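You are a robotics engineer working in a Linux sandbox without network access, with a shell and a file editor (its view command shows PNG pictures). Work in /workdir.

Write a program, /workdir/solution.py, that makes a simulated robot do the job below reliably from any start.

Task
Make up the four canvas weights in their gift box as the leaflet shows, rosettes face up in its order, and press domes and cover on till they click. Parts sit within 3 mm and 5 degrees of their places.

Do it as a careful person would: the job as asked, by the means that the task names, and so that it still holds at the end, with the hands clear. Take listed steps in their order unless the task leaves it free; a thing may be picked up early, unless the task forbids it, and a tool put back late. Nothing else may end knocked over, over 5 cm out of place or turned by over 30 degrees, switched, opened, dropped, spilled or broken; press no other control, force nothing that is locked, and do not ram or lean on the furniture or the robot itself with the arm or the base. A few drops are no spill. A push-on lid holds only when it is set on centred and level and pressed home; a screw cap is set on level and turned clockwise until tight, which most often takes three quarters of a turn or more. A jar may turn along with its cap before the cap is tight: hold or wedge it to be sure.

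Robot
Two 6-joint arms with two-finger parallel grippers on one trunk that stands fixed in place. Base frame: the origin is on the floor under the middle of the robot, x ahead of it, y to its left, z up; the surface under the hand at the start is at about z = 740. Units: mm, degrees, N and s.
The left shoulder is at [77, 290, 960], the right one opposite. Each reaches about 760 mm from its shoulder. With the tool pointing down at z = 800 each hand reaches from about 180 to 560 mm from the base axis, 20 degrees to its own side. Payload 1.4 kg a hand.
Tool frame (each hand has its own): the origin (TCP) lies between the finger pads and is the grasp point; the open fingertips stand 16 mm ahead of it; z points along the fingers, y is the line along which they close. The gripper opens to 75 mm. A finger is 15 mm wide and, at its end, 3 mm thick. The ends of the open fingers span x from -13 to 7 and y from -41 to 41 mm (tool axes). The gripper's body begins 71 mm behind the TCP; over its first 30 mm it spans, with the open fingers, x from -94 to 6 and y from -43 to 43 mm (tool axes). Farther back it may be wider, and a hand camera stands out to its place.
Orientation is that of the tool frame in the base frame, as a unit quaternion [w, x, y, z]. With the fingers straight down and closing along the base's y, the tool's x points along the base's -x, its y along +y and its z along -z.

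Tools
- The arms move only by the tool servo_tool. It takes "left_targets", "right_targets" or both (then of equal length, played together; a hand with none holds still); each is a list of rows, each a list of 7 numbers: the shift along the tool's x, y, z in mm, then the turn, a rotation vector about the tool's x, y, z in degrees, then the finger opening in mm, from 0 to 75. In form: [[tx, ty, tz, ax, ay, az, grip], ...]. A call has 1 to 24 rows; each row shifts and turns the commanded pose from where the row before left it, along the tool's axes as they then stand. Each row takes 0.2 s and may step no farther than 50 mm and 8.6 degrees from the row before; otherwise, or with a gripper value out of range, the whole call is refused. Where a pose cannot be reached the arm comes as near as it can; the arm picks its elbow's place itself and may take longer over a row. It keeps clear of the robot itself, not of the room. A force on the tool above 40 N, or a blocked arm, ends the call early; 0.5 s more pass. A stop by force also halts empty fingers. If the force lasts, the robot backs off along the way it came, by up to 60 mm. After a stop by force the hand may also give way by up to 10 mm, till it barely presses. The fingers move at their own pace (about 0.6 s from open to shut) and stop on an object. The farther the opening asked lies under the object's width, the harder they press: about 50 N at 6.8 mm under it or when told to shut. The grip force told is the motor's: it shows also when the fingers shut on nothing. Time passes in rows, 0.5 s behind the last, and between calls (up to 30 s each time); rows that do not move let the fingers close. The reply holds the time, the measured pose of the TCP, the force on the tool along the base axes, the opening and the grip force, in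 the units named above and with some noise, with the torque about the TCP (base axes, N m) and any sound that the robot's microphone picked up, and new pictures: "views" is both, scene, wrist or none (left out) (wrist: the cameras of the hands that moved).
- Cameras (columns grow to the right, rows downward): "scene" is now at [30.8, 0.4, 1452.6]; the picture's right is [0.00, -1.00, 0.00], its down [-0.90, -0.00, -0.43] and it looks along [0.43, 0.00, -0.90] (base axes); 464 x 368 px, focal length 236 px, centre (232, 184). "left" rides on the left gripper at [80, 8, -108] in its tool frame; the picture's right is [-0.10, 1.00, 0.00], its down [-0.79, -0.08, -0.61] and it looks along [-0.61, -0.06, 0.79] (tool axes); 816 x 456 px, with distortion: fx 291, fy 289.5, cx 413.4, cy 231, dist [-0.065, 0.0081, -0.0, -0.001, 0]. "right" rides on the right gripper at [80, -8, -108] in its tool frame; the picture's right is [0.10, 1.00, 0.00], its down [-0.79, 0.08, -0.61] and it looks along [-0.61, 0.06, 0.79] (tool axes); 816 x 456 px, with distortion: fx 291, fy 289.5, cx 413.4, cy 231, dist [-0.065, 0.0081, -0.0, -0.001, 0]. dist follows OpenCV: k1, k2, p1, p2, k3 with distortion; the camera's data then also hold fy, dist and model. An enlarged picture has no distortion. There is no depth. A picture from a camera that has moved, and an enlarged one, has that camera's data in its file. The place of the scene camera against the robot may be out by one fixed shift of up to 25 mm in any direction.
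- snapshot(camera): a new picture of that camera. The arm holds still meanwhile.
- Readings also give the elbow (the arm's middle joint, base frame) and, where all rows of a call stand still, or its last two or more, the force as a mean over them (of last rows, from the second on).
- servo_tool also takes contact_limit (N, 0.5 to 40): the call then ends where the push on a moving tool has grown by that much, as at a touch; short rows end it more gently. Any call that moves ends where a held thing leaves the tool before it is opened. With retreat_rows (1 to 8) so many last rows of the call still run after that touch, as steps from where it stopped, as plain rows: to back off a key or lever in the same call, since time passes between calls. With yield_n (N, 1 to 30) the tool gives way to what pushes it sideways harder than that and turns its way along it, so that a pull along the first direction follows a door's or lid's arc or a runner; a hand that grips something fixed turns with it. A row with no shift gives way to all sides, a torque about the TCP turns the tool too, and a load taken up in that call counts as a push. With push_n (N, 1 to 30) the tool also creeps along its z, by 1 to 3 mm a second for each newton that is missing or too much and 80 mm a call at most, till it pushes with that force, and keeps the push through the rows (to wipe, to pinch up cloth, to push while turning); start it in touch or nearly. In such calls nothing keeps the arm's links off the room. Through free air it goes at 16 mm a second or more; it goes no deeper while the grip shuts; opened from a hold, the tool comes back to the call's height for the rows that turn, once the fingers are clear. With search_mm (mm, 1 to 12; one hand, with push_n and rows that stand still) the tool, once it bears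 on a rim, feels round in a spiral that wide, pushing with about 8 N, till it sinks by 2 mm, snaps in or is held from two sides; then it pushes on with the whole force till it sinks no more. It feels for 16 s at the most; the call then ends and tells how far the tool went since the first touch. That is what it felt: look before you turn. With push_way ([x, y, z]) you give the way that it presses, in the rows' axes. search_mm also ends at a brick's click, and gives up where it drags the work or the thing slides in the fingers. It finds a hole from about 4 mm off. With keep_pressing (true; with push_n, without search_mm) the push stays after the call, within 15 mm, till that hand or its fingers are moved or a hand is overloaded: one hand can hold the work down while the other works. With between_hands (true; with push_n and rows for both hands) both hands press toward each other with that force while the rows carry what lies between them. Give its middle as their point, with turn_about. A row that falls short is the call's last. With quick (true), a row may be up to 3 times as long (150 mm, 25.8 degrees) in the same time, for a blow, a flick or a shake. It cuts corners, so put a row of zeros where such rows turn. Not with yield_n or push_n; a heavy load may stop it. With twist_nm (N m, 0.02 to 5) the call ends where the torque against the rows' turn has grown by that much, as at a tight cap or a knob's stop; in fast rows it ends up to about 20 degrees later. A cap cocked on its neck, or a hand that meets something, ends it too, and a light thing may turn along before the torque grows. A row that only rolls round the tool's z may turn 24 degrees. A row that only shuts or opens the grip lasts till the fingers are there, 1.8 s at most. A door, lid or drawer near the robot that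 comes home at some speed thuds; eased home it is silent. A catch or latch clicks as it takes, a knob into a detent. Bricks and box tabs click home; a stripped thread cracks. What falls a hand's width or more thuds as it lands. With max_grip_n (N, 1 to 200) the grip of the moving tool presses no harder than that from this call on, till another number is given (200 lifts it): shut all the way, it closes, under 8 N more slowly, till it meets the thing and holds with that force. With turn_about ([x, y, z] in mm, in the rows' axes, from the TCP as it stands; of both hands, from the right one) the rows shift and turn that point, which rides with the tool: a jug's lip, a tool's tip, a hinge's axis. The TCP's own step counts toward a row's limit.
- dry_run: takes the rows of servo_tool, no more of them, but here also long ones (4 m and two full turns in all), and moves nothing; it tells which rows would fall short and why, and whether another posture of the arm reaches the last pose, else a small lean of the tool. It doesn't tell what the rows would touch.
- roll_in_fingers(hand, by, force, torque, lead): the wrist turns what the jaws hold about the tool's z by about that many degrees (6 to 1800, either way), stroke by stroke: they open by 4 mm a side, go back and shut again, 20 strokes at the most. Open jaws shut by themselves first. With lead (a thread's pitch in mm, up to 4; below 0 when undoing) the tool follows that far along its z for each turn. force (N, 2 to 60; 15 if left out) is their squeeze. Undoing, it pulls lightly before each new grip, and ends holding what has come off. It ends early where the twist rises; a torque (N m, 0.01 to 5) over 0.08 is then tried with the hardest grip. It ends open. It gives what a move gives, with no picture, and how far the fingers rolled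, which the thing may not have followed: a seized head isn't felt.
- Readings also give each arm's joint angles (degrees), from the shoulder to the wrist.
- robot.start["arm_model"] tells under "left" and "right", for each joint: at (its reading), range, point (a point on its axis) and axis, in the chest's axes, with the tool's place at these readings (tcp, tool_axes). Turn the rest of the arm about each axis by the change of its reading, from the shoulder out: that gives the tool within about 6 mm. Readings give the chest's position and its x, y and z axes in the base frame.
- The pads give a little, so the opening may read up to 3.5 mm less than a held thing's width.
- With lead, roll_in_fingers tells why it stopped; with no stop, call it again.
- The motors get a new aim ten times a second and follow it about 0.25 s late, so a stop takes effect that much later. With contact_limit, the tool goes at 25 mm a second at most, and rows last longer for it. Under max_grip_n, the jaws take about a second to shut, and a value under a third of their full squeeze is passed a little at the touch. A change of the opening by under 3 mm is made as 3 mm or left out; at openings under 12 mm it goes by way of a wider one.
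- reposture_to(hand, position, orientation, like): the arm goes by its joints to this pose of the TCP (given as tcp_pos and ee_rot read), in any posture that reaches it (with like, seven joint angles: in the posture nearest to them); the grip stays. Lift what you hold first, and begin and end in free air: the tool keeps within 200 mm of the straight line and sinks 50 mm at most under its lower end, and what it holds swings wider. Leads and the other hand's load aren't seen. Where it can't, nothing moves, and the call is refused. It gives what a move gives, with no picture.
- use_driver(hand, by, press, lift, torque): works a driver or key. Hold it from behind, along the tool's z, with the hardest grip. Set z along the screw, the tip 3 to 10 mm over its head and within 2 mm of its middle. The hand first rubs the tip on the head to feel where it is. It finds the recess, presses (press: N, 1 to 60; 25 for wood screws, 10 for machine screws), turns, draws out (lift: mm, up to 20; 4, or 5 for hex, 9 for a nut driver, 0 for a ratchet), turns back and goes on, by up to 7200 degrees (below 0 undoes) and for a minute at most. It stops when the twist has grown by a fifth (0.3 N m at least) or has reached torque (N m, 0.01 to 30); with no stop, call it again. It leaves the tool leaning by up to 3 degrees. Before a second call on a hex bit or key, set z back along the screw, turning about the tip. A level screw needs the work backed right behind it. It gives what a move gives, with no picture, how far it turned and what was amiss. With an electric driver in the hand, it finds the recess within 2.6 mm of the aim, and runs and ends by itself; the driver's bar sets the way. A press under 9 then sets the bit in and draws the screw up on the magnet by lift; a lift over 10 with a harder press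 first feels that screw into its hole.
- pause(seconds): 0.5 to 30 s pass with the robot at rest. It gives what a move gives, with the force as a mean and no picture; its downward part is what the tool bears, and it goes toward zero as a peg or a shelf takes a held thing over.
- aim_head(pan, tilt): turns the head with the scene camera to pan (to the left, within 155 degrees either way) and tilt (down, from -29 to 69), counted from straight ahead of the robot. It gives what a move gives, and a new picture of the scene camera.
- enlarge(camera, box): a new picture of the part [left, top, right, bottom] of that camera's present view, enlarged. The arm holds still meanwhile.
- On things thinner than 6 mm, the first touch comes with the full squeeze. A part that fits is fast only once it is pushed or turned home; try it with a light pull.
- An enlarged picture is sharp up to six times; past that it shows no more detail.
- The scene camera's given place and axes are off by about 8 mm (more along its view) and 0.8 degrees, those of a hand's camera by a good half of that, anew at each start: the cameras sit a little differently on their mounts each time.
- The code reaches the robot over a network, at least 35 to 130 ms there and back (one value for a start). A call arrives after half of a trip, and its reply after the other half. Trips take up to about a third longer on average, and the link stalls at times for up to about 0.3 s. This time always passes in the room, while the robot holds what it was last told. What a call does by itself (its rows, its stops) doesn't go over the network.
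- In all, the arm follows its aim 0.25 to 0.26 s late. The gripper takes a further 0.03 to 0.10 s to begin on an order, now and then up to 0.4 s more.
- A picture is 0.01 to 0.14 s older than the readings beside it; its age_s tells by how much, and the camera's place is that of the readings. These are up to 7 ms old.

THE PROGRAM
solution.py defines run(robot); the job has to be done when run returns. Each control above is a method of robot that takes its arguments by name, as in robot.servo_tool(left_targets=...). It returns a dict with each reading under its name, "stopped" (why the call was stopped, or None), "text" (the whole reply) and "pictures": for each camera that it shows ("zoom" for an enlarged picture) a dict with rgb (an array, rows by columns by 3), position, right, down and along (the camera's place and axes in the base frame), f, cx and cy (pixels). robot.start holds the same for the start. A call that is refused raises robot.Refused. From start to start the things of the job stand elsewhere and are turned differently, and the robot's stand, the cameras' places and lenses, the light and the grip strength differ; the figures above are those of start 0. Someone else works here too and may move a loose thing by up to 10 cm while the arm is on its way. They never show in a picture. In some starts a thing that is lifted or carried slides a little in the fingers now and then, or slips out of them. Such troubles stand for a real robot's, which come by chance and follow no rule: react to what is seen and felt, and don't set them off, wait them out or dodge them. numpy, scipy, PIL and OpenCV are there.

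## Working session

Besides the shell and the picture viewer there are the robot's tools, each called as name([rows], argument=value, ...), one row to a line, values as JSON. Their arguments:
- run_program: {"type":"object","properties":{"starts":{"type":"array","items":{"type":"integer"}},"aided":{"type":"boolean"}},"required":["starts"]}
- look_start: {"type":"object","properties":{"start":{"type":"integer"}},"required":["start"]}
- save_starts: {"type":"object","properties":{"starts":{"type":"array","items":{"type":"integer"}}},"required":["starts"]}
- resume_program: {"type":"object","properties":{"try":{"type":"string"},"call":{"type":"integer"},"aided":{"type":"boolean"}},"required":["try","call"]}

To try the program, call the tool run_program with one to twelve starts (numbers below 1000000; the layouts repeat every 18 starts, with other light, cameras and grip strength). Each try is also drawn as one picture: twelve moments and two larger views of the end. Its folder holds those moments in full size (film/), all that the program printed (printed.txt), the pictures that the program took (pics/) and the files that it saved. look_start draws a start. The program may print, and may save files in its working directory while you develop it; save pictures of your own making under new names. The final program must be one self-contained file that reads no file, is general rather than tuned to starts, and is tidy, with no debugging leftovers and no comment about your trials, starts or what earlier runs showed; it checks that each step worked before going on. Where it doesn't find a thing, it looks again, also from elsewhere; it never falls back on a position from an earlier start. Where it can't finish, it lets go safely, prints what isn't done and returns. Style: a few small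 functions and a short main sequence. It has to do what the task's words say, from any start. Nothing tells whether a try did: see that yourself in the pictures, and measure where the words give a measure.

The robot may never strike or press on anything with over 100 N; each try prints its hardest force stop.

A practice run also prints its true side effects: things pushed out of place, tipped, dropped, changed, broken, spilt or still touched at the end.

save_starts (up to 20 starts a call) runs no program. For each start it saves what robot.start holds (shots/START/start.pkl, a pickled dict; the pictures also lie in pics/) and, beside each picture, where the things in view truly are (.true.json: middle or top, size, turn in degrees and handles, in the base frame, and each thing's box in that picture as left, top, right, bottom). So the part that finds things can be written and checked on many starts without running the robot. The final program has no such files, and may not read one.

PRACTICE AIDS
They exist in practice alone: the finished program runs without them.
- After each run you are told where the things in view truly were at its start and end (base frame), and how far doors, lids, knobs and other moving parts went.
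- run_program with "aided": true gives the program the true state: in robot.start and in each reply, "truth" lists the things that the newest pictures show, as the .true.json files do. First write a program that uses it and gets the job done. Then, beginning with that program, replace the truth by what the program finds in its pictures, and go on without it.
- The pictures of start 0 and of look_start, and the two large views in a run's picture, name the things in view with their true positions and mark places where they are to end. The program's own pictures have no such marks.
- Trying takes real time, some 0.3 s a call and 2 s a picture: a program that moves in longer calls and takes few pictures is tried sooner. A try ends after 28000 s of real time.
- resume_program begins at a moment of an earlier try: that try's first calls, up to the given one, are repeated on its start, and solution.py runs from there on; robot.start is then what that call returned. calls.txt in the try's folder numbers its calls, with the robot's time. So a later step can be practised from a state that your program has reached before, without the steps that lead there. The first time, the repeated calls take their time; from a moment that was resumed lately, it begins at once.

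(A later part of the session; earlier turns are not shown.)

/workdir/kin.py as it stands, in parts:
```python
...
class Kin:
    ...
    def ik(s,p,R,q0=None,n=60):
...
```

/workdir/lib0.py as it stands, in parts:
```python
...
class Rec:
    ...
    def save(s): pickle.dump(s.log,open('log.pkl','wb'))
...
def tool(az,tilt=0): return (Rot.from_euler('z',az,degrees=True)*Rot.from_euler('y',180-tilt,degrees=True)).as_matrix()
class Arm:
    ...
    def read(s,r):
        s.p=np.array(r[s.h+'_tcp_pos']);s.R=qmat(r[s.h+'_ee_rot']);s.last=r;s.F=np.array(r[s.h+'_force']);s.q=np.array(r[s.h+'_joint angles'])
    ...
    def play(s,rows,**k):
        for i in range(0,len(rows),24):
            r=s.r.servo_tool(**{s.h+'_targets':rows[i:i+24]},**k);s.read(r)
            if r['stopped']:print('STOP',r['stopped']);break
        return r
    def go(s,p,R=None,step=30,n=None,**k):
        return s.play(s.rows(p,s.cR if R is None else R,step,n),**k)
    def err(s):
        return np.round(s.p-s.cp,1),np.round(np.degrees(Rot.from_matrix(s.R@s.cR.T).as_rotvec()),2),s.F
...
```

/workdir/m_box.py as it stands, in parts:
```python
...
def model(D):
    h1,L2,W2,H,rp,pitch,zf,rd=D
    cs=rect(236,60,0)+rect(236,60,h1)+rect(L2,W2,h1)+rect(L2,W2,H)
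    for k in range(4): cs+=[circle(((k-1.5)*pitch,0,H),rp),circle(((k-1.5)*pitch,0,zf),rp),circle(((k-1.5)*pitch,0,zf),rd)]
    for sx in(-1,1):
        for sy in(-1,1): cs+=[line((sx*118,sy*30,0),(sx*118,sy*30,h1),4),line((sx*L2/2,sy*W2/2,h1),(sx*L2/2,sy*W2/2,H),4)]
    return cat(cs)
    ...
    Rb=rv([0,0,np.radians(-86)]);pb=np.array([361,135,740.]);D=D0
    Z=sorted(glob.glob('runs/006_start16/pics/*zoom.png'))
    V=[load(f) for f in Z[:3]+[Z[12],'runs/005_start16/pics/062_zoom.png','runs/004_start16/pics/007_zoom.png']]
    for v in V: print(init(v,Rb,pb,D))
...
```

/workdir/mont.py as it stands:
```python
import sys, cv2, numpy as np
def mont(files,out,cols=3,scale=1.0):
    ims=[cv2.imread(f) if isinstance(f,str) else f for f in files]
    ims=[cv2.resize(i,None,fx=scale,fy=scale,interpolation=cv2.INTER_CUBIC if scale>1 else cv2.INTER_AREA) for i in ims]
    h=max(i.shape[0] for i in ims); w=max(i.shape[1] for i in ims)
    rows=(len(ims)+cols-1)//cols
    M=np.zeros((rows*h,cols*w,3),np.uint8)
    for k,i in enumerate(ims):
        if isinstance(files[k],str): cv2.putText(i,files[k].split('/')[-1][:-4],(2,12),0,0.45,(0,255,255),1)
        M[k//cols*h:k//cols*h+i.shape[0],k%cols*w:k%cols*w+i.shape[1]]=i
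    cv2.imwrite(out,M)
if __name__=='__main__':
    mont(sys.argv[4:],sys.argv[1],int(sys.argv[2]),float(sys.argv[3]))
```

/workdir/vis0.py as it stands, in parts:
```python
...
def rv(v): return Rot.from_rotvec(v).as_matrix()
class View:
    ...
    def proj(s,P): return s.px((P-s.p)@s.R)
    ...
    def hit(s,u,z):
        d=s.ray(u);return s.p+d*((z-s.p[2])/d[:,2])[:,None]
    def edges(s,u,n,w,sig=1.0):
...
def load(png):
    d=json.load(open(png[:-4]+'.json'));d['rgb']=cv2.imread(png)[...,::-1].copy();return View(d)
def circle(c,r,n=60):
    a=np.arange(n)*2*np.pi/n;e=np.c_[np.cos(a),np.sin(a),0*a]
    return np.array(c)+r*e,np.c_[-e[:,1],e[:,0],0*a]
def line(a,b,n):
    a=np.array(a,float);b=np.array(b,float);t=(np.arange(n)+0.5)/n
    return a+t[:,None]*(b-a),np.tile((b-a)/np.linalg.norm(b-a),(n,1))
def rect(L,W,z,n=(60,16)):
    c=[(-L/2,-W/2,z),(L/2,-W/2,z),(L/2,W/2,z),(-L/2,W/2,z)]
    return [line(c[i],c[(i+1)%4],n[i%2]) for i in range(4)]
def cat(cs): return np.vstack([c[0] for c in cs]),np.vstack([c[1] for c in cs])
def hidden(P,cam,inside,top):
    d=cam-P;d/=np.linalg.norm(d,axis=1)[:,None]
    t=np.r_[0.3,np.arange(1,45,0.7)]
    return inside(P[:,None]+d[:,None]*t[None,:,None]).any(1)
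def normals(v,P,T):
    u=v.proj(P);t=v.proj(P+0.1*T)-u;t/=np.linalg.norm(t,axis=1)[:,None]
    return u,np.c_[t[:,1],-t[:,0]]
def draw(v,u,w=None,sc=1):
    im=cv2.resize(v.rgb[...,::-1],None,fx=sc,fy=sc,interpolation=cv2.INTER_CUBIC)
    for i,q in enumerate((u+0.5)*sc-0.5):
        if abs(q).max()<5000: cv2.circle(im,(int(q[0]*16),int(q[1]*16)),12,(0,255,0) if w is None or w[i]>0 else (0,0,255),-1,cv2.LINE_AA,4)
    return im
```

View /workdir/tmp/a.png

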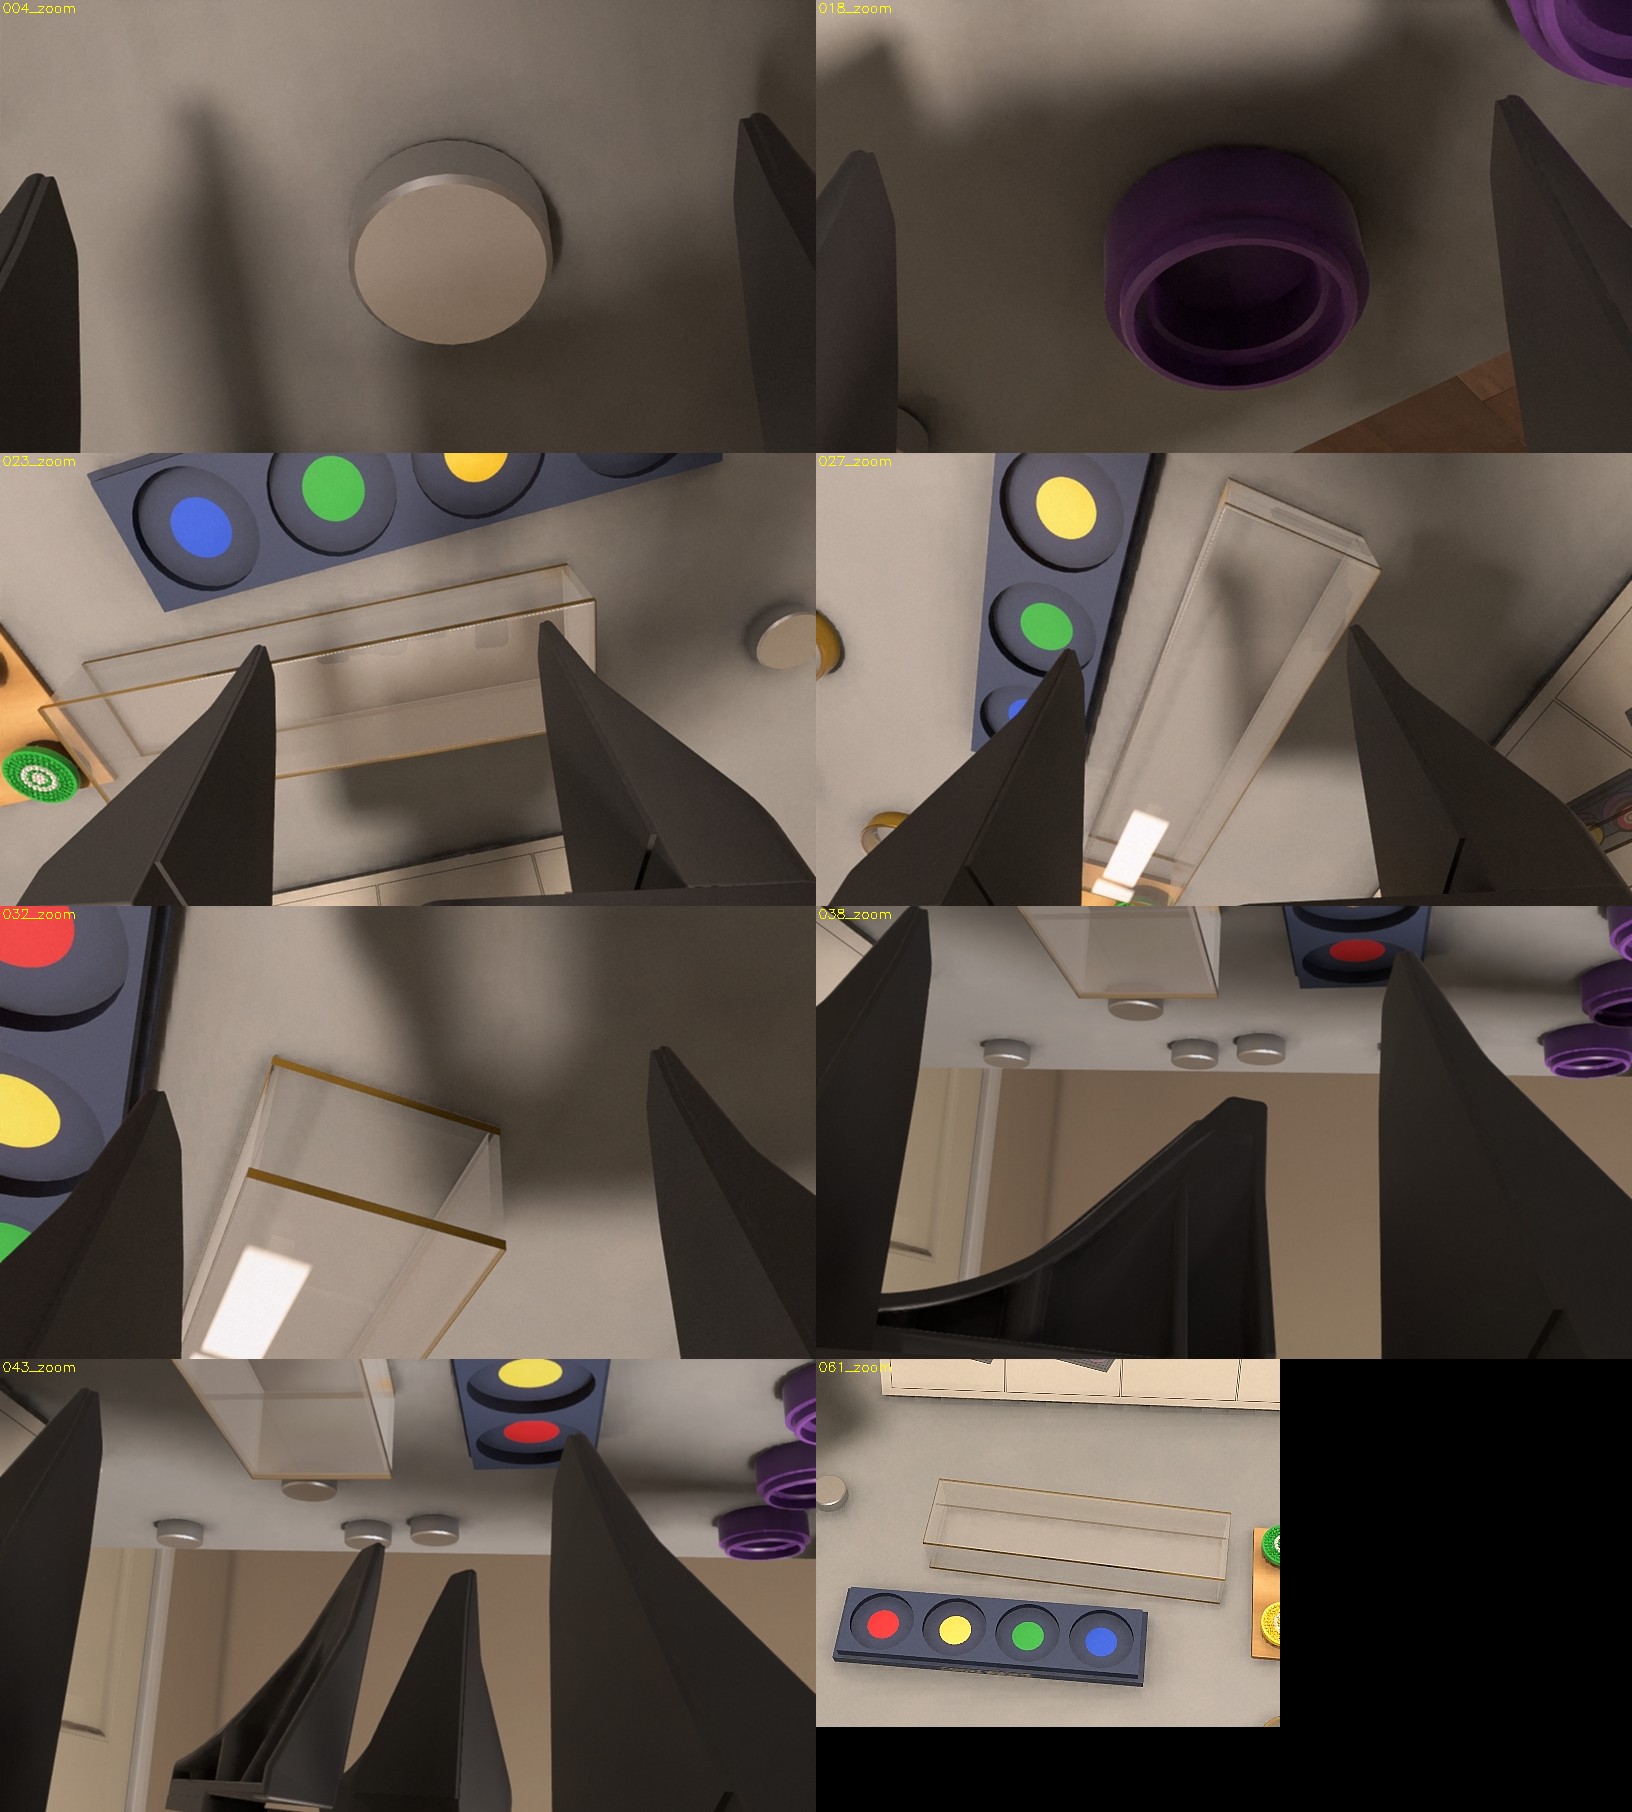

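```bash
cd /workdir; cat > m_round.py <<'E'
from vis0 import *
from mont import mont
import sys
def rev(corners): return cat([circle((0,0,z),r,72) for r,z in corners])
def ins(slabs):
    def f(X):
        r=np.hypot(X[...,0],X[...,1]);z=X[...,2];m=False
        for a,b,z0,z1 in slabs: m=m|((r>a)&(r<b)&(z>z0)&(z<z1))
        return m
    return f
def shell(D):
    hb,rn,rr,zl,rb,zf,H=D
    return rev([(24,0),(24,hb),(rn,hb),(rn,H),(rr,H),(rr,zl),(rb,zl),(rb,zf)]),ins([(0,24,0,zf),(rb,24,zf,min(hb,zl)),(rb if zl>hb else rr,rn if zl>hb else 24,min(hb,zl),max(hb,zl)),(rr,rn,max(hb,zl),H)])
def slug(D):
    rt,hc,H,rb=D
    return rev([(rt,H),(15,hc),(rb,0)]),ins([(0,15,0,hc),(0,rt,0,H)])
def disc(D):
    h,=D
    return rev([(18.5,0),(18.5,h)]),ins([(0,18.5,0,h)])
def dome(D):
    h,ri,rg,h2=D
    return rev([(24,0),(24,h),(ri,h2),(ri,0),(rg,h2)]),ins([(ri,24,0,h)])
def cover(D):
    L,W,H,b=D
    cs=rect(L,W,0)+rect(L,W,b)+rect(L,W,H-b)+rect(L,W,H)
    return cat(cs),None
def search(v,u,n,W):
    g=cv2.GaussianBlur(v.img,(0,0),1.5);m=g.mean(2)[...,None]+25
    gx=cv2.Sobel(g,cv2.CV_32F,1,0)/8/m;gy=cv2.Sobel(g,cv2.CV_32F,0,1)/8/m
    S=np.zeros((2*W+1,2*W+1));gx=np.pad(gx,((W,W),(W,W),(0,0)));gy=np.pad(gy,((W,W),(W,W),(0,0)))
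    for (x,y),(a,b) in zip(np.round(u).astype(int),n):
        if 0<=x<v.w and 0<=y<v.h: S+=np.tanh(np.linalg.norm(gx[y:y+2*W+1,x:x+2*W+1]*a+gy[y:y+2*W+1,x:x+2*W+1]*b,axis=2)/0.04)
    j,i=np.unravel_index(S.argmax(),S.shape);return np.array([i-W,j-W]),S.max()/len(u)
def visible(v,model,D,pb,Rb):
    (P,T),f=model(D);c=(v.p-pb)@Rb
    if f is None:
        N=np.c_[T[:,1],-T[:,0],0*T[:,0]];return P,T,(((c-P)*N).sum(1)>0)|(P[:,2]>D[2]-1e-3)
    return P,T,~hidden(P,c,f,0)
def fit(V,model,D,free,ws):
    for w in ws:
        obs=[]
        for v in V:
            P,T,vis=visible(v,model,D,v.pb,v.Rb)
            u,n=normals(v,P@v.Rb.T+v.pb,T@v.Rb.T)
            vis&=(u>4).all(1)&(u[:,0]<v.w-5)&(u[:,1]<v.h-5)
            off,wt=v.edges(u[vis],n[vis],w)
            obs.append((vis,u[vis]+off[:,None]*n[vis],n[vis],wt,v.Rb.copy(),v.pb.copy()))
        def res(x):
            DD=D.copy();DD[free]+=x[:len(free)];P=model(DD)[0][0];out=[]
            for v,(vis,t,n,wt,R,p),y in zip(V,obs,x[len(free):].reshape(-1,6)):
                v.Rb=rv(y[:3]/30)@R;v.pb=p+y[3:];out+=[((v.proj(P[vis]@v.Rb.T+v.pb)-t)*n).sum(1)*wt,y*0.3]
            return np.concatenate(out)
        s=least_squares(res,np.zeros(len(free)+6*len(V)),loss='cauchy',f_scale=w/5,max_nfev=10);r=res(s.x)
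        D=D.copy();D[free]+=s.x[:len(free)]
    print(model.__name__,D,np.median(abs(r[r!=0])))
    return D,obs
def run(model,D,free,items):
    V=[];D=np.array(D,float)
    for f,pb,yaw,dr,dp in items:
        v=load(f);v.R=rv(np.radians(dr))@v.R;v.p=v.p+dp;v.pb=np.array(pb,float);v.Rb=rv([0,0,np.radians(yaw)])
        for W in (70,10):
          best=None;p0=v.pb.copy()
          for dz in ((-8,-4,0,4,8) if W==10 else (0,)):
            pb=p0+dz*(p0-v.p)/np.linalg.norm(p0-v.p)
            P,T,vis=visible(v,model,D,pb,v.Rb);u,n=normals(v,P@v.Rb.T+pb,T@v.Rb.T)
            d,s=search(v,u[vis],n[vis],W)
            if best is None or s>best[0]: best=(s,v.hit(v.proj(pb)+d,pb[2])[0])
          v.pb=best[1]
        V.append(v)
    D,o=fit(V,model,D,[],[6,5]);D,o=fit(V,model,D,free,[6,5,4,4,3,3,2,2,2])
    print([ (v.pb.round(1),np.degrees(v.Rb[:2,2]).round(1)) for v in V])
    ims=[]
    for v,b in zip(V,o):
        u=v.proj(model(D)[0][0]@v.Rb.T+v.pb)[b[0]];im=draw(v,u,b[3],2);c=(u.mean(0)*2).astype(int)
        im=np.pad(im,((300,300),(330,330),(0,0)));ims.append(im[c[1]:c[1]+600,c[0]:c[0]+660] if model is not cover else cv2.resize(im[300:-300,330:-330],None,fx=.4,fy=.4,interpolation=cv2.INTER_AREA))
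    return ims
A='runs/006_start16/pics/';B='runs/007_start16/pics/';L=([1.5,4.2,-2.4],[12,8,3]);Rr=([0,0,0],[0,0,0]);S=([.54,.47,-.66],[-1.3,-6.5,-13.5])
ims=run(shell,[15,21.5,19,15.5,16,3,20],[0,1,2,3,4,5],[(A+'018_zoom.png',[232,191,740],0,*L),(B+'014_zoom.png',[304,383,740],0,[-3,3,-2],[12,8,3]),(B+'018_zoom.png',[304,383,740],0,[-3,3,-2],[12,8,3]),(A+'062_zoom.png',[232,191,740],0,*S)])[:2]
ims+=run(slug,[14,11,12,14.9],[0,1,2,3],[(B+'004_zoom.png',[404,323,740],0,*L),(B+'009_zoom.png',[404,323,740],0,*L)])[:1]
ims+=run(disc,[4],[0],[(A+'043_zoom.png',[401,-84,754],0,*Rr),(A+'047_zoom.png',[401,-84,754],0,*Rr)])[:1]
ims+=run(dome,[12,21.7,23,12.3],[0,1,2,3],[(A+'052_zoom.png',[307,-95,740],0,*Rr),(A+'057_zoom.png',[307,-95,740],0,*Rr),(A+'064_zoom.png',[307,-95,740],0,*S)])[:2]
mont(ims,'tmp/a.png',3,0.8)
E
ls runs/006_start16/pics/*zoom.png | tail -5; python3 m_round.py
```

```text
runs/006_start16/pics/060_zoom.png
runs/006_start16/pics/061_zoom.png
runs/006_start16/pics/062_zoom.png
runs/006_start16/pics/063_zoom.png
runs/006_start16/pics/064_zoom.png
shell [15.  21.5 19.  15.5 16.   3.  20. ] 0.5577646713972947
shell [14.95 21.19 18.92 15.03 16.58  1.84 20.  ] 0.19301103402686803
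[(array([228.7, 190.6, 737.5]), array([-0.1,  0. ])), (array([310.9, 390.1, 737.1]), array([-0.3,  0.3])), (array([315.3, 386.2, 738.4]), array([-1.1,  1.3])), (array([232.1, 191. , 738.6]), array([-0.2, -0. ]))]
slug [14.  11.  12.  14.9] 0.2590528202494867
slug [14.03 10.24 11.45 15.26] 0.20620940377526858
[(array([406.1, 336.4, 737.5]), array([ 0.3, -2.7])), (array([411.7, 312.9, 748.9]), array([ 1.8, -3.2]))]
disc [4.] 0.22176229492954436
disc [4.2] 0.13777696217265512
[(array([401.4, -76.5, 750.6]), array([-1.5, -3.9])), (array([408. , -72.3, 754.7]), array([ 0.3, -2. ]))]
dome [12.  21.7 23.  12.3] 0.8135829886186463
dome [11.62 21.99 23.98 11.59] 0.23054569822912857
[(array([305.9, -83.8, 734. ]), array([-1.9, -5.1])), (array([308.5, -83.3, 743.8]), array([-1. , -4.2])), (array([307.3, -96.2, 736.1]), array([ 1.5, -0.4]))]
```

View /workdir/tmp/a.png

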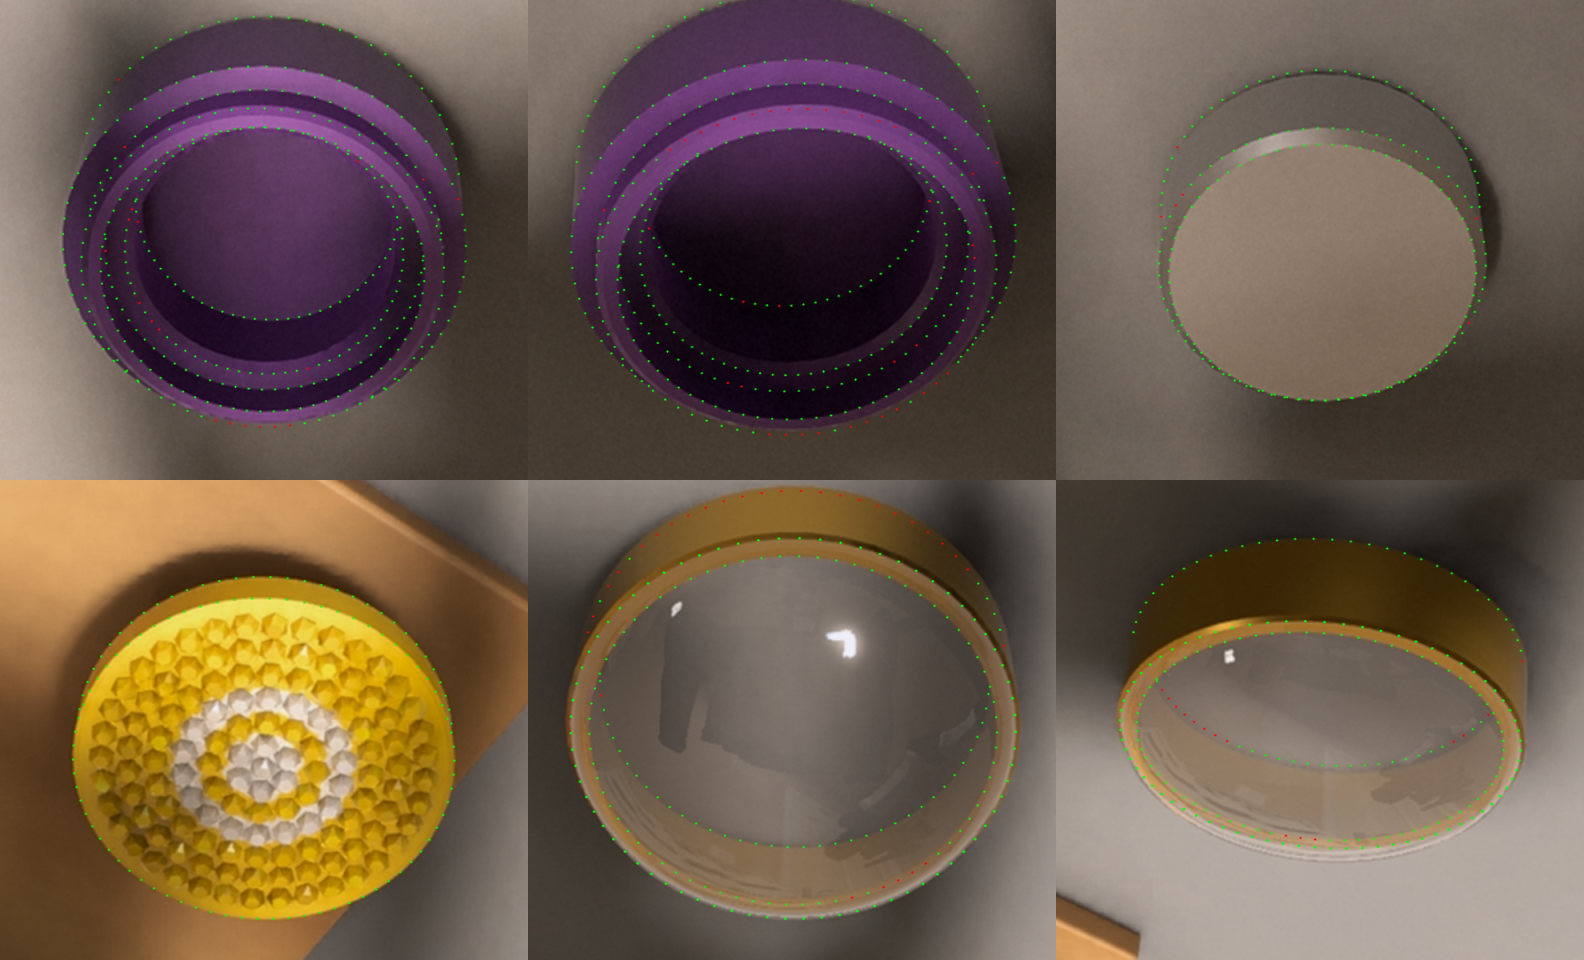

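```bash
cd /workdir; sed -i '/^ims=run(shell/,$d' m_round.py; sed -i 's/^    return ims$/    return ims,V/' m_round.py; cat > m_r2.py <<'E'
from m_round import *
def shell(D):
    hb,rn,hn,rt,rr,zl,rc,zc,rb,zf=D;H=20
    return rev([(24,0),(24,hb),(rn,hb),(rn,hn),(rt,H),(rr,H),(rr,zl),(rc,zl),(rb,zc),(rb,zf)]),ins([(0,24,0,zf),(rb,24,zf,zc),(rc,24,zc,min(zl,hb)),(rr,rn,zl,hn),(rr,rt,hn,H)])
def slug(D):
    rt,hc,H,rb,hb=D
    return rev([(rt,H),(15,hc),(15,hb)]),ins([(0,15,hb,hc),(0,rt,0,H)])
def dome(D):
    h,rt,H,ri,z0=D
    return rev([(24,0),(24,h),(rt,H),(ri,H),(ri,z0)]),ins([(ri,24,0,h),(ri,rt,0,H)])
def emap(V,zs,rs):
    out=0
    for v in V:
        g=cv2.GaussianBlur(v.img,(0,0),0.7);m=g.mean(2)[...,None]+25
        gx=cv2.Sobel(g,cv2.CV_32F,1,0)/8/m;gy=cv2.Sobel(g,cv2.CV_32F,0,1)/8/m;E=[]
        for z in zs:
            P,T=cat([circle((0,0,z),r,90) for r in rs]);u,n=normals(v,P@v.Rb.T+v.pb,T@v.Rb.T);u=u.reshape(len(rs),90,2).astype(np.float32);n=n.reshape(len(rs),90,2)
            a=cv2.remap(gx,u[...,0],u[...,1],1)*n[...,:1]+cv2.remap(gy,u[...,0],u[...,1],1)*n[...,1:]
            E.append(np.tanh(np.linalg.norm(a,axis=2)/0.15).mean(1))
        out=out+np.array(E)
    im=cv2.applyColorMap((255*(out/out.max())**1.5).astype(np.uint8)[::-1],cv2.COLORMAP_INFERNO);im=cv2.resize(im,None,fx=3,fy=3)
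    for r in range(int(np.ceil(rs[0])),int(rs[-1])+1): x=int((r-rs[0])*30+1);cv2.line(im,(x,0),(x,8),(255,255,255));cv2.putText(im,str(r),(x-8,20),0,.35,(255,255,255))
    for z in range(0,int(zs[-1])+1): y=int((zs[-1]-z)*30+1);cv2.line(im,(0,y),(8,y),(255,255,255));cv2.putText(im,str(z),(10,y+4),0,.35,(255,255,255))
    return im
zs=np.arange(-1,22.01,.1);rs=np.arange(12,26,.1)
i1,V=run(shell,[15,21.3,19,20.3,18.9,15,16.5,14,15.5,2],list(range(10)),[(A+'018_zoom.png',[232,191,740],0,*L),(B+'014_zoom.png',[304,383,740],0,[-3,3,-2],[12,8,3]),(B+'018_zoom.png',[304,383,740],0,[-3,3,-2],[12,8,3]),(A+'062_zoom.png',[232,191,740],0,*S)]);e=[emap(V,zs,rs)]
i2,V=run(slug,[14,11,12,14,1],[0,1,4],[(B+'004_zoom.png',[404,323,740],0,*L),(B+'009_zoom.png',[404,323,740],0,*L)]);e+=[emap(V,zs,rs)]
i3,V=run(dome,[11.3,23.4,12,21.8,0],[0,1,2,3,4],[(A+'052_zoom.png',[307,-95,740],0,*Rr),(A+'057_zoom.png',[307,-95,740],0,*Rr),(A+'064_zoom.png',[307,-95,740],0,*S)]);e+=[emap(V,zs,rs)]
mont([cv2.resize(i,None,fx=.64,fy=.64,interpolation=cv2.INTER_AREA) for i in (i1[0],i2[0],i3[0])],'tmp/a.png',3);a=cv2.imread('tmp/a.png');e=np.hstack(e);w=min(a.shape[1],e.shape[1]);cv2.imwrite('tmp/a.png',np.vstack([a[:,:w],e[:,:w]]))
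run(cover,[232,60,34,1.5],[0,1,2,3],[(B+'023_zoom.png',[455,110,740],-89,*L),(A+'061_zoom.png',[455,110,740],-89,*S)])
E
python3 m_r2.py
```

```text
shell [15.  21.3 19.  20.3 18.9 15.  16.5 14.  15.5  2. ] 0.33293296283532214
shell [14.96 21.22 19.2  20.39 18.93 15.04 16.59 13.98 15.54  4.  ] 0.14707151350626488
[(array([228.6, 190.7, 737.7]), array([ 0.1, -0.1])), (array([310.9, 390.1, 737.1]), array([-0.3,  0.4])), (array([315.4, 386.3, 738.3]), array([-1.1,  1.2])), (array([232.3, 191.2, 737.9]), array([-0.3, -0.2]))]
slug [14. 11. 12. 14.  1.] 0.2530804233245083
slug [14.03 10.79 12.   14.    1.03] 0.16629491894773388
[(array([406.1, 336.5, 736.9]), array([ 0.3, -2.9])), (array([422.6, 308.5, 741.5]), array([-1.3,  0.8]))]
dome [11.3 23.4 12.  21.8  0. ] 0.6403713131722031
dome [11.78 23.98 11.71 21.96  1.52] 0.19964623638349346
[(array([305.4, -84.3, 734.1]), array([-0.9, -3.8])), (array([308.5, -83.2, 743.6]), array([-0.9, -4.2])), (array([307.4, -96.3, 735.4]), array([ 1.8, -0.5]))]
cover [232.   60.   34.    1.5] 0.5204046468717987
cover [230.17  58.59  35.99  -0.  ] 0.05059984092118422
[(array([442.1,  79.9, 747.4]), array([-1.7,  0. ])), (array([444.4,  81.4, 747. ]), array([-2.2,  0.1]))]
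```

View /workdir/tmp/a.png

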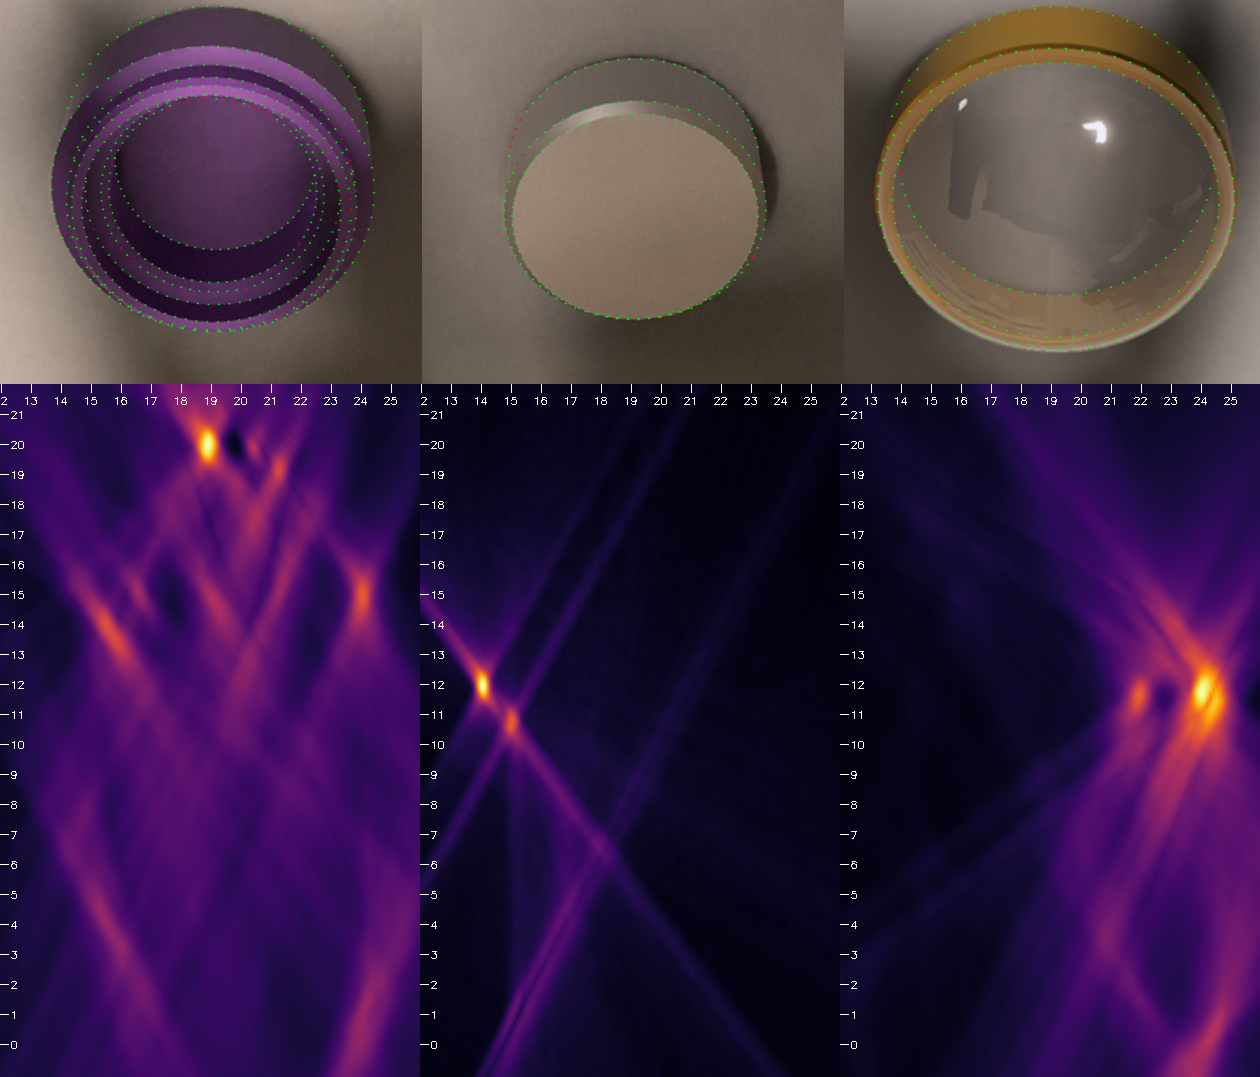

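```bash
cd /workdir
cat > exp4.py <<'E'
def run(robot):
    box=[t for t in robot.start['truth'] if 'box' in t['name']][0]
    robot=Rec(robot);rng=np.random.default_rng(1)
    B=np.array(box['centre'])
    arms={h:Arm(robot,h) for h in ('left','right')}
    def rep(a,p,R):
        q=Rot.from_matrix(R).as_quat()
        r=robot.reposture_to(hand=a.h,position=[float(x) for x in p],orientation=[float(q[3]),*map(float,q[:3])]);a.read(r);a.cp=np.array(p,float);a.cR=R;return r
    for h,s in (('left',1),('right',-1)): r=rep(arms[h],[300,s*420,950],tool(0))
    print(r['text'],arms['right'].err())
    for h,s in (('left',1),('right',-1)):
        a=arms[h];k=Kin(robot.start,h);n=0
        while n<24:
            p=np.array([rng.uniform(230,560),s*rng.uniform(-130,330),rng.uniform(815,880)])
            az=np.degrees(np.arctan2(p[1]-s*300,p[0]-60))+rng.uniform(-105,105);R=tool(az,rng.uniform(-8,20))@Rot.from_euler('x',rng.uniform(-6,6),degrees=True).as_matrix()
            q,e=k.ik(p,R,[0,40,80,60,90,0])
            if e>0.1 or q[2]<30 or q[2]>125:continue
            c=p+R@[80,0,-108];d=(B-c)@R;al=d@[-.61,0,.79]
            if al<0 or abs(d[1]/al)>0.9 or not -0.55<d@[-.79,0,-.61]/al<-0.05 or np.linalg.norm(d)>330: continue
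            try: r=rep(a,p,R)
            except robot.Refused as e: print(e);continue
            r=a.play([[0,0,0,0,0,0,75]],views='wrist');n+=1
            print(len(robot.log),r['time'],a.err())
            if n%6==0:
                for d in ([6,0,0],[-12,0,0],[6,6,0],[0,-12,0],[0,6,8],[0,0,-14]):
                    a.go(a.cp+d,views='wrist')
        rep(a,[300,s*420,950],tool(0))
    robot.save()
E
cat lib0.py kin.py exp4.py > solution.py
```

```text
(no output)
```

run_program(starts=[15,10], aided=true)

```text
start 15: the program ran to its end; ended at 152 s after 148 calls; force stops 0; side effects: none; picture: runs/008_start15/film.png
truly, at the start (base frame, mm): gift box base middle [415.0, 11.0, 748.0], turned -92.0 degrees; weight shell middle [260.0, 212.0, 750.0], turned 125.0 degrees; steel slug middle [593.0, 257.0, 746.0], turned -149.0 degrees; rosette disc middle [565.0, -161.0, 757.0], turned -87.0 degrees; weight shell middle [322.0, 121.0, 750.0], turned -41.0 degrees; steel slug middle [277.0, 41.0, 746.0], turned -21.0 degrees; rosette disc middle [492.0, -95.0, 757.0], turned -87.0 degrees; weight shell middle [283.0, -28.0, 750.0], turned 59.0 degrees; steel slug middle [403.0, 191.0, 746.0], turned -62.0 degrees; rosette disc middle [562.0, -92.0, 757.0], turned -87.0 degrees; weight shell middle [422.0, 270.0, 750.0], turned -89.0 degrees; steel slug middle [286.0, 310.0, 746.0], turned -24.0 degrees; rosette disc middle [495.0, -165.0, 757.0], turned -87.0 degrees; gold-rimmed dome middle [456.0, -326.0, 749.0], turned -40.0 degrees; gold-rimmed dome middle [243.0, -271.0, 749.0], turned -101.0 degrees; gold-rimmed dome middle [370.0, -180.0, 749.0], turned -18.0 degrees
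truly, at the end (base frame, mm): gift box base middle [415.0, 11.0, 748.0], turned -92.0 degrees; weight shell middle [260.0, 212.0, 750.0], turned 125.0 degrees; steel slug middle [593.0, 257.0, 746.0], turned -149.0 degrees; rosette disc middle [565.0, -161.0, 757.0], turned -87.0 degrees; weight shell middle [322.0, 121.0, 750.0], turned -41.0 degrees; steel slug middle [277.0, 41.0, 746.0], turned -21.0 degrees; rosette disc middle [492.0, -95.0, 757.0], turned -87.0 degrees; weight shell middle [283.0, -28.0, 750.0], turned 59.0 degrees; steel slug middle [403.0, 191.0, 746.0], turned -62.0 degrees; rosette disc middle [562.0, -92.0, 757.0], turned -87.0 degrees; weight shell middle [422.0, 270.0, 750.0], turned -89.0 degrees; steel slug middle [286.0, 310.0, 746.0], turned -24.0 degrees; rosette disc middle [495.0, -165.0, 757.0], turned -87.0 degrees; gold-rimmed dome middle [456.0, -326.0, 749.0], turned -40.0 degrees; gold-rimmed dome middle [243.0, -271.0, 749.0], turned -101.0 degrees; gold-rimmed dome middle [370.0, -180.0, 749.0], turned -18.0 degrees
 (array([0.4, 1.9, 3.2]), array([-0.69,  0.05, -0.18]), array([-2. ,  2. ,  0.2]))
67 67.5 (array([ 1.3,  2.6, -4.1]), array([1.25, 0.56, 0.64]), array([ 1.6, -1.2, -0.3]))
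69 69.6 (array([ 4.6, -4.2,  6.6]), array([-0.57, -1.35,  0.29]), array([ 0.7, -0.3,  1. ]))
78 78.6 (array([-0.7,  2.8,  4.3]), array([ 0.96, -0.05,  0.47]), array([-3.2, -2.6, -0.9]))
80 81.1 (array([-0. ,  0.4, -3.2]), array([-0.64,  0.39, -0.13]), array([2.1, 1.8, 0.3]))
82 83.3 (array([-4.6, -0.1,  3. ]), array([0.08, 0.44, 0.54]), array([-2.3, -0.9,  0.2]))
84 85.3 (array([-1.5, -1.8, -6.7]), array([-0.68,  0.77,  0.44]), array([ 0.8,  0.2, -1.8]))
86 87.2 (array([-3.1, -1.8,  2.6]), array([ 0.17,  0.35, -0.69]), array([-2.5, -1.7,  0.1]))
88 89.3 (array([-0.3,  0.3,  2.9]), array([ 0.43, -0.01,  0.13]), array([-0.8, -0.8, -0.1]))
96 96.5 (array([ 0.2,  0.5, -3.2]), array([ 0.15,  0.59, -0.41]), array([2.2, 0.9, 0. ]))
98 98.8 (array([ 3.3, -0.3, -2.3]), array([-0.26, -0.23, -0.69]), array([ 0.9,  0.9, -0.5]))
100 101.5 (array([-0.6, -0.6, -1. ]), array([ 0.35,  0.63, -0.  ]), array([ 0. , -1.5,  0.3]))
102 104.2 (array([-0.2,  0.9,  3.7]), array([ 0.21, -0.57, -0.13]), array([-1.7, -2.5, -0.5]))
104 106.5 (array([-0.2, -0.5, -4.5]), array([-0.86,  0.85,  0.71]), array([ 2.4,  1. , -0.4]))
106 108.8 (array([-2.4,  1.2,  3.5]), array([0.86, 0.19, 0.84]), array([-1.9, -3.9, -1. ]))
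114 115.7 (array([-0.6, -2.1, -5.5]), array([-0.48,  0.9 ,  0.18]), array([1.6, 1. , 0.3]))
116 117.7 (array([-0.5, -0.7, -6.2]), array([-0.66,  0.59, -0.53]), array([1. , 2.6, 0.3]))
118 119.7 (array([ 1.3, -1.6, -3.4]), array([-0.84,  0.04,  0.33]), array([1.6, 1.5, 0.2]))
120 121.6 (array([-1.1,  0.2,  1.5]), array([-0.2 , -0.33, -0.3 ]), array([-2.1, -0.8, -0.8]))
122 123.7 (array([-0.1,  0.8,  4.9]), array([0.74, 0.17, 0.39]), array([-3.1, -1.9,  0.3]))
124 126.5 (array([-0.3,  0.9,  4.4]), array([-0.2 , -0.54, -0.17]), array([-3.3, -1.7, -0.5]))
132 134.1 (array([-1.2,  1.7, -1.4]), array([0.02, 0.61, 0.61]), array([ 0.9,  1.2, -0.5]))
134 136.6 (array([ 1.6, -3.3,  4.8]), array([-0.2 , -0.59, -0.58]), array([-3.1, -2.7, -0.9]))
136 138.8 (array([-0.8, -1.5, -4.7]), array([-0.41,  0.84, -0.8 ]), array([ 1.9,  1.7, -0.9]))
138 140.8 (array([ 2.1, -0.9,  5.3]), array([-0.47, -0.61,  0.36]), array([-0.1, -1. ,  0.3]))
140 142.9 (array([-2.8, -2.2, -7.2]), array([-0.06,  1.41,  0.25]), array([ 0.6, -0.7, -1.2]))
142 145.1 (array([1.4, 0.7, 4.3]), array([ 0.09, -0.76, -0.42]), array([-2.6, -2.7, -0.3]))

start 10: the program ran to its end; ended at 152 s after 148 calls; force stops 0; side effects: none; picture: runs/008_start10/film.png
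truly, at the start (base frame, mm): gift box base middle [387.0, -13.0, 748.0], turned -87.0 degrees; weight shell middle [208.0, 61.0, 750.0], turned -7.0 degrees; steel slug middle [263.0, -26.0, 746.0], turned -130.0 degrees; rosette disc middle [497.0, -252.0, 757.0], turned -67.0 degrees; weight shell middle [588.0, 237.0, 750.0], turned 156.0 degrees; steel slug middle [495.0, 154.0, 746.0], turned 16.0 degrees; rosette disc middle [405.0, -215.0, 757.0], turned -67.0 degrees; weight shell middle [300.0, 221.0, 750.0], turned -68.0 degrees; steel slug middle [374.0, 167.0, 746.0], turned -106.0 degrees; rosette disc middle [470.0, -188.0, 757.0], turned -67.0 degrees; weight shell middle [289.0, 41.0, 750.0], turned 161.0 degrees; steel slug middle [434.0, 167.0, 746.0], turned -174.0 degrees; rosette disc middle [433.0, -280.0, 757.0], turned -67.0 degrees; gold-rimmed dome middle [301.0, -227.0, 749.0], turned -1.0 degrees; gold-rimmed dome middle [208.0, -298.0, 749.0], turned 87.0 degrees; gold-rimmed dome middle [287.0, -139.0, 749.0], turned 39.0 degrees
truly, at the end (base frame, mm): gift box base middle [387.0, -13.0, 748.0], turned -87.0 degrees; weight shell middle [208.0, 61.0, 750.0], turned -7.0 degrees; steel slug middle [263.0, -26.0, 746.0], turned -130.0 degrees; rosette disc middle [497.0, -252.0, 757.0], turned -67.0 degrees; weight shell middle [588.0, 237.0, 750.0], turned 156.0 degrees; steel slug middle [495.0, 154.0, 746.0], turned 16.0 degrees; rosette disc middle [405.0, -215.0, 757.0], turned -67.0 degrees; weight shell middle [300.0, 221.0, 750.0], turned -68.0 degrees; steel slug middle [374.0, 167.0, 746.0], turned -106.0 degrees; rosette disc middle [470.0, -188.0, 757.0], turned -67.0 degrees; weight shell middle [289.0, 41.0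, 750.0], turned 161.0 degrees; steel slug middle [434.0, 167.0, 746.0], turned -174.0 degrees; rosette disc middle [433.0, -280.0, 757.0], turned -67.0 degrees; gold-rimmed dome middle [301.0, -227.0, 749.0], turned -1.0 degrees; gold-rimmed dome middle [208.0, -298.0, 749.0], turned 87.0 degrees; gold-rimmed dome middle [287.0, -139.0, 749.0], turned 39.0 degrees
4.6 (array([-1.6, -3.3,  2.3]), array([-0.86, -0.15, -0.7 ]), array([-2.8,  1.9, -0.1]))
67 66.6 (array([ 0.2,  1.4, -3.3]), array([1.07, 0.33, 0.68]), array([ 1. , -1.3,  0.4]))
69 69.0 (array([-3. , -1.9,  2.5]), array([-0.69,  0.14, -0.42]), array([-1.4,  0.4, -0.4]))
78 78.1 (array([0.1, 0.6, 3.9]), array([ 0.06, -0.68, -0.11]), array([-2.3, -2. , -0.1]))
80 80.6 (array([ 0.8, -0.6, -3.6]), array([-0.34,  0.59,  0.07]), array([2.2, 1.7, 0. ]))
82 82.5 (array([2.5, 4.3, 5.6]), array([ 1.27, -0.75,  0.21]), array([-0.6, -0.3,  0.9]))
84 84.6 (array([ 0.6,  0.4, -2.1]), array([-0.36,  0.24, -0.08]), array([ 0.6,  0.4, -0.2]))
86 86.5 (array([ 2.7,  3. , -1.2]), array([ 0.45, -0.01,  0.15]), array([ 0.7,  1.4, -0.6]))
88 89.1 (array([ 2.1, -3. ,  2.3]), array([-0.29, -0.53, -0.75]), array([-0.9, -1.9,  0.4]))
96 96.8 (array([-2.2,  2.7,  3.6]), array([ 0.25, -0.06,  0.32]), array([-2.9, -1.6, -0.4]))
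98 99.3 (array([-0.8, -0.1, -4. ]), array([-0.8 ,  0.55, -0.1 ]), array([ 1.8,  1.5, -0.3]))
100 101.8 (array([-3.2,  2.1,  2.5]), array([ 0.53, -0.05,  0.75]), array([-1.8, -0.8,  0.1]))
102 103.9 (array([ 0.8,  0.2, -3.1]), array([ 0.14,  0.47, -0.4 ]), array([ 1.2,  0.6, -0.1]))
104 106.2 (array([ 3.5, -0.6, -1.8]), array([-0.47, -0.37, -0.59]), array([ 1.2,  1. , -0.1]))
106 108.3 (array([-4.4, -1. ,  1.4]), array([-0.02,  0.41,  0.44]), array([-2. ,  0. , -0.1]))
114 115.4 (array([ 1.4,  2.4, -2.6]), array([0.1 , 0.38, 0.11]), array([ 0.6,  1.9, -0.7]))
116 117.7 (array([-4. , -1.9,  1.8]), array([-0.74,  0.27, -0.34]), array([-3.1, -0.6,  0.2]))
118 120.0 (array([-3.2,  1.9,  4. ]), array([0.91, 0.08, 0.48]), array([-1.1, -3.4, -0.2]))
120 121.8 (array([-1. , -0.8, -4.6]), array([-0.28,  1.03,  0.32]), array([ 2.1,  2.5, -0.6]))
122 124.0 (array([-0.7, -0.2, -4. ]), array([-0.67,  0.34, -0.11]), array([1.5, 0.8, 0.7]))
124 126.1 (array([-0.6, -0.1,  2.9]), array([0.55, 0.19, 0.21]), array([-1.3, -2.8,  0.1]))
132 133.3 (array([ 2.8, -0. ,  8.5]), array([ 0.22, -1.19, -0.29]), array([-0.8, -1. ,  0.1]))
134 135.8 (array([ 0.3, -0.2, -2.2]), array([0.02, 0.85, 0.1 ]), array([1.3, 1.4, 0.6]))
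136 138.1 (array([-0.5,  0.1,  4.6]), array([0.45, 0.05, 0.28]), array([-1.4, -2.3, -0.4]))
138 140.7 (array([-0.6, -0.1,  4.1]), array([-0.1 , -0.34, -0.15]), array([-1.7, -1.7, -0.8]))
140 143.3 (array([-0.4,  3.2, -0.6]), array([0.31, 0.38, 0.57]), array([1.3, 2.1, 0.4]))
142 145.8 (array([ 2.4, -2.6,  3.7]), array([-0.19, -0.6 , -0.51]), array([-3.1, -1.3, -0.6]))
```

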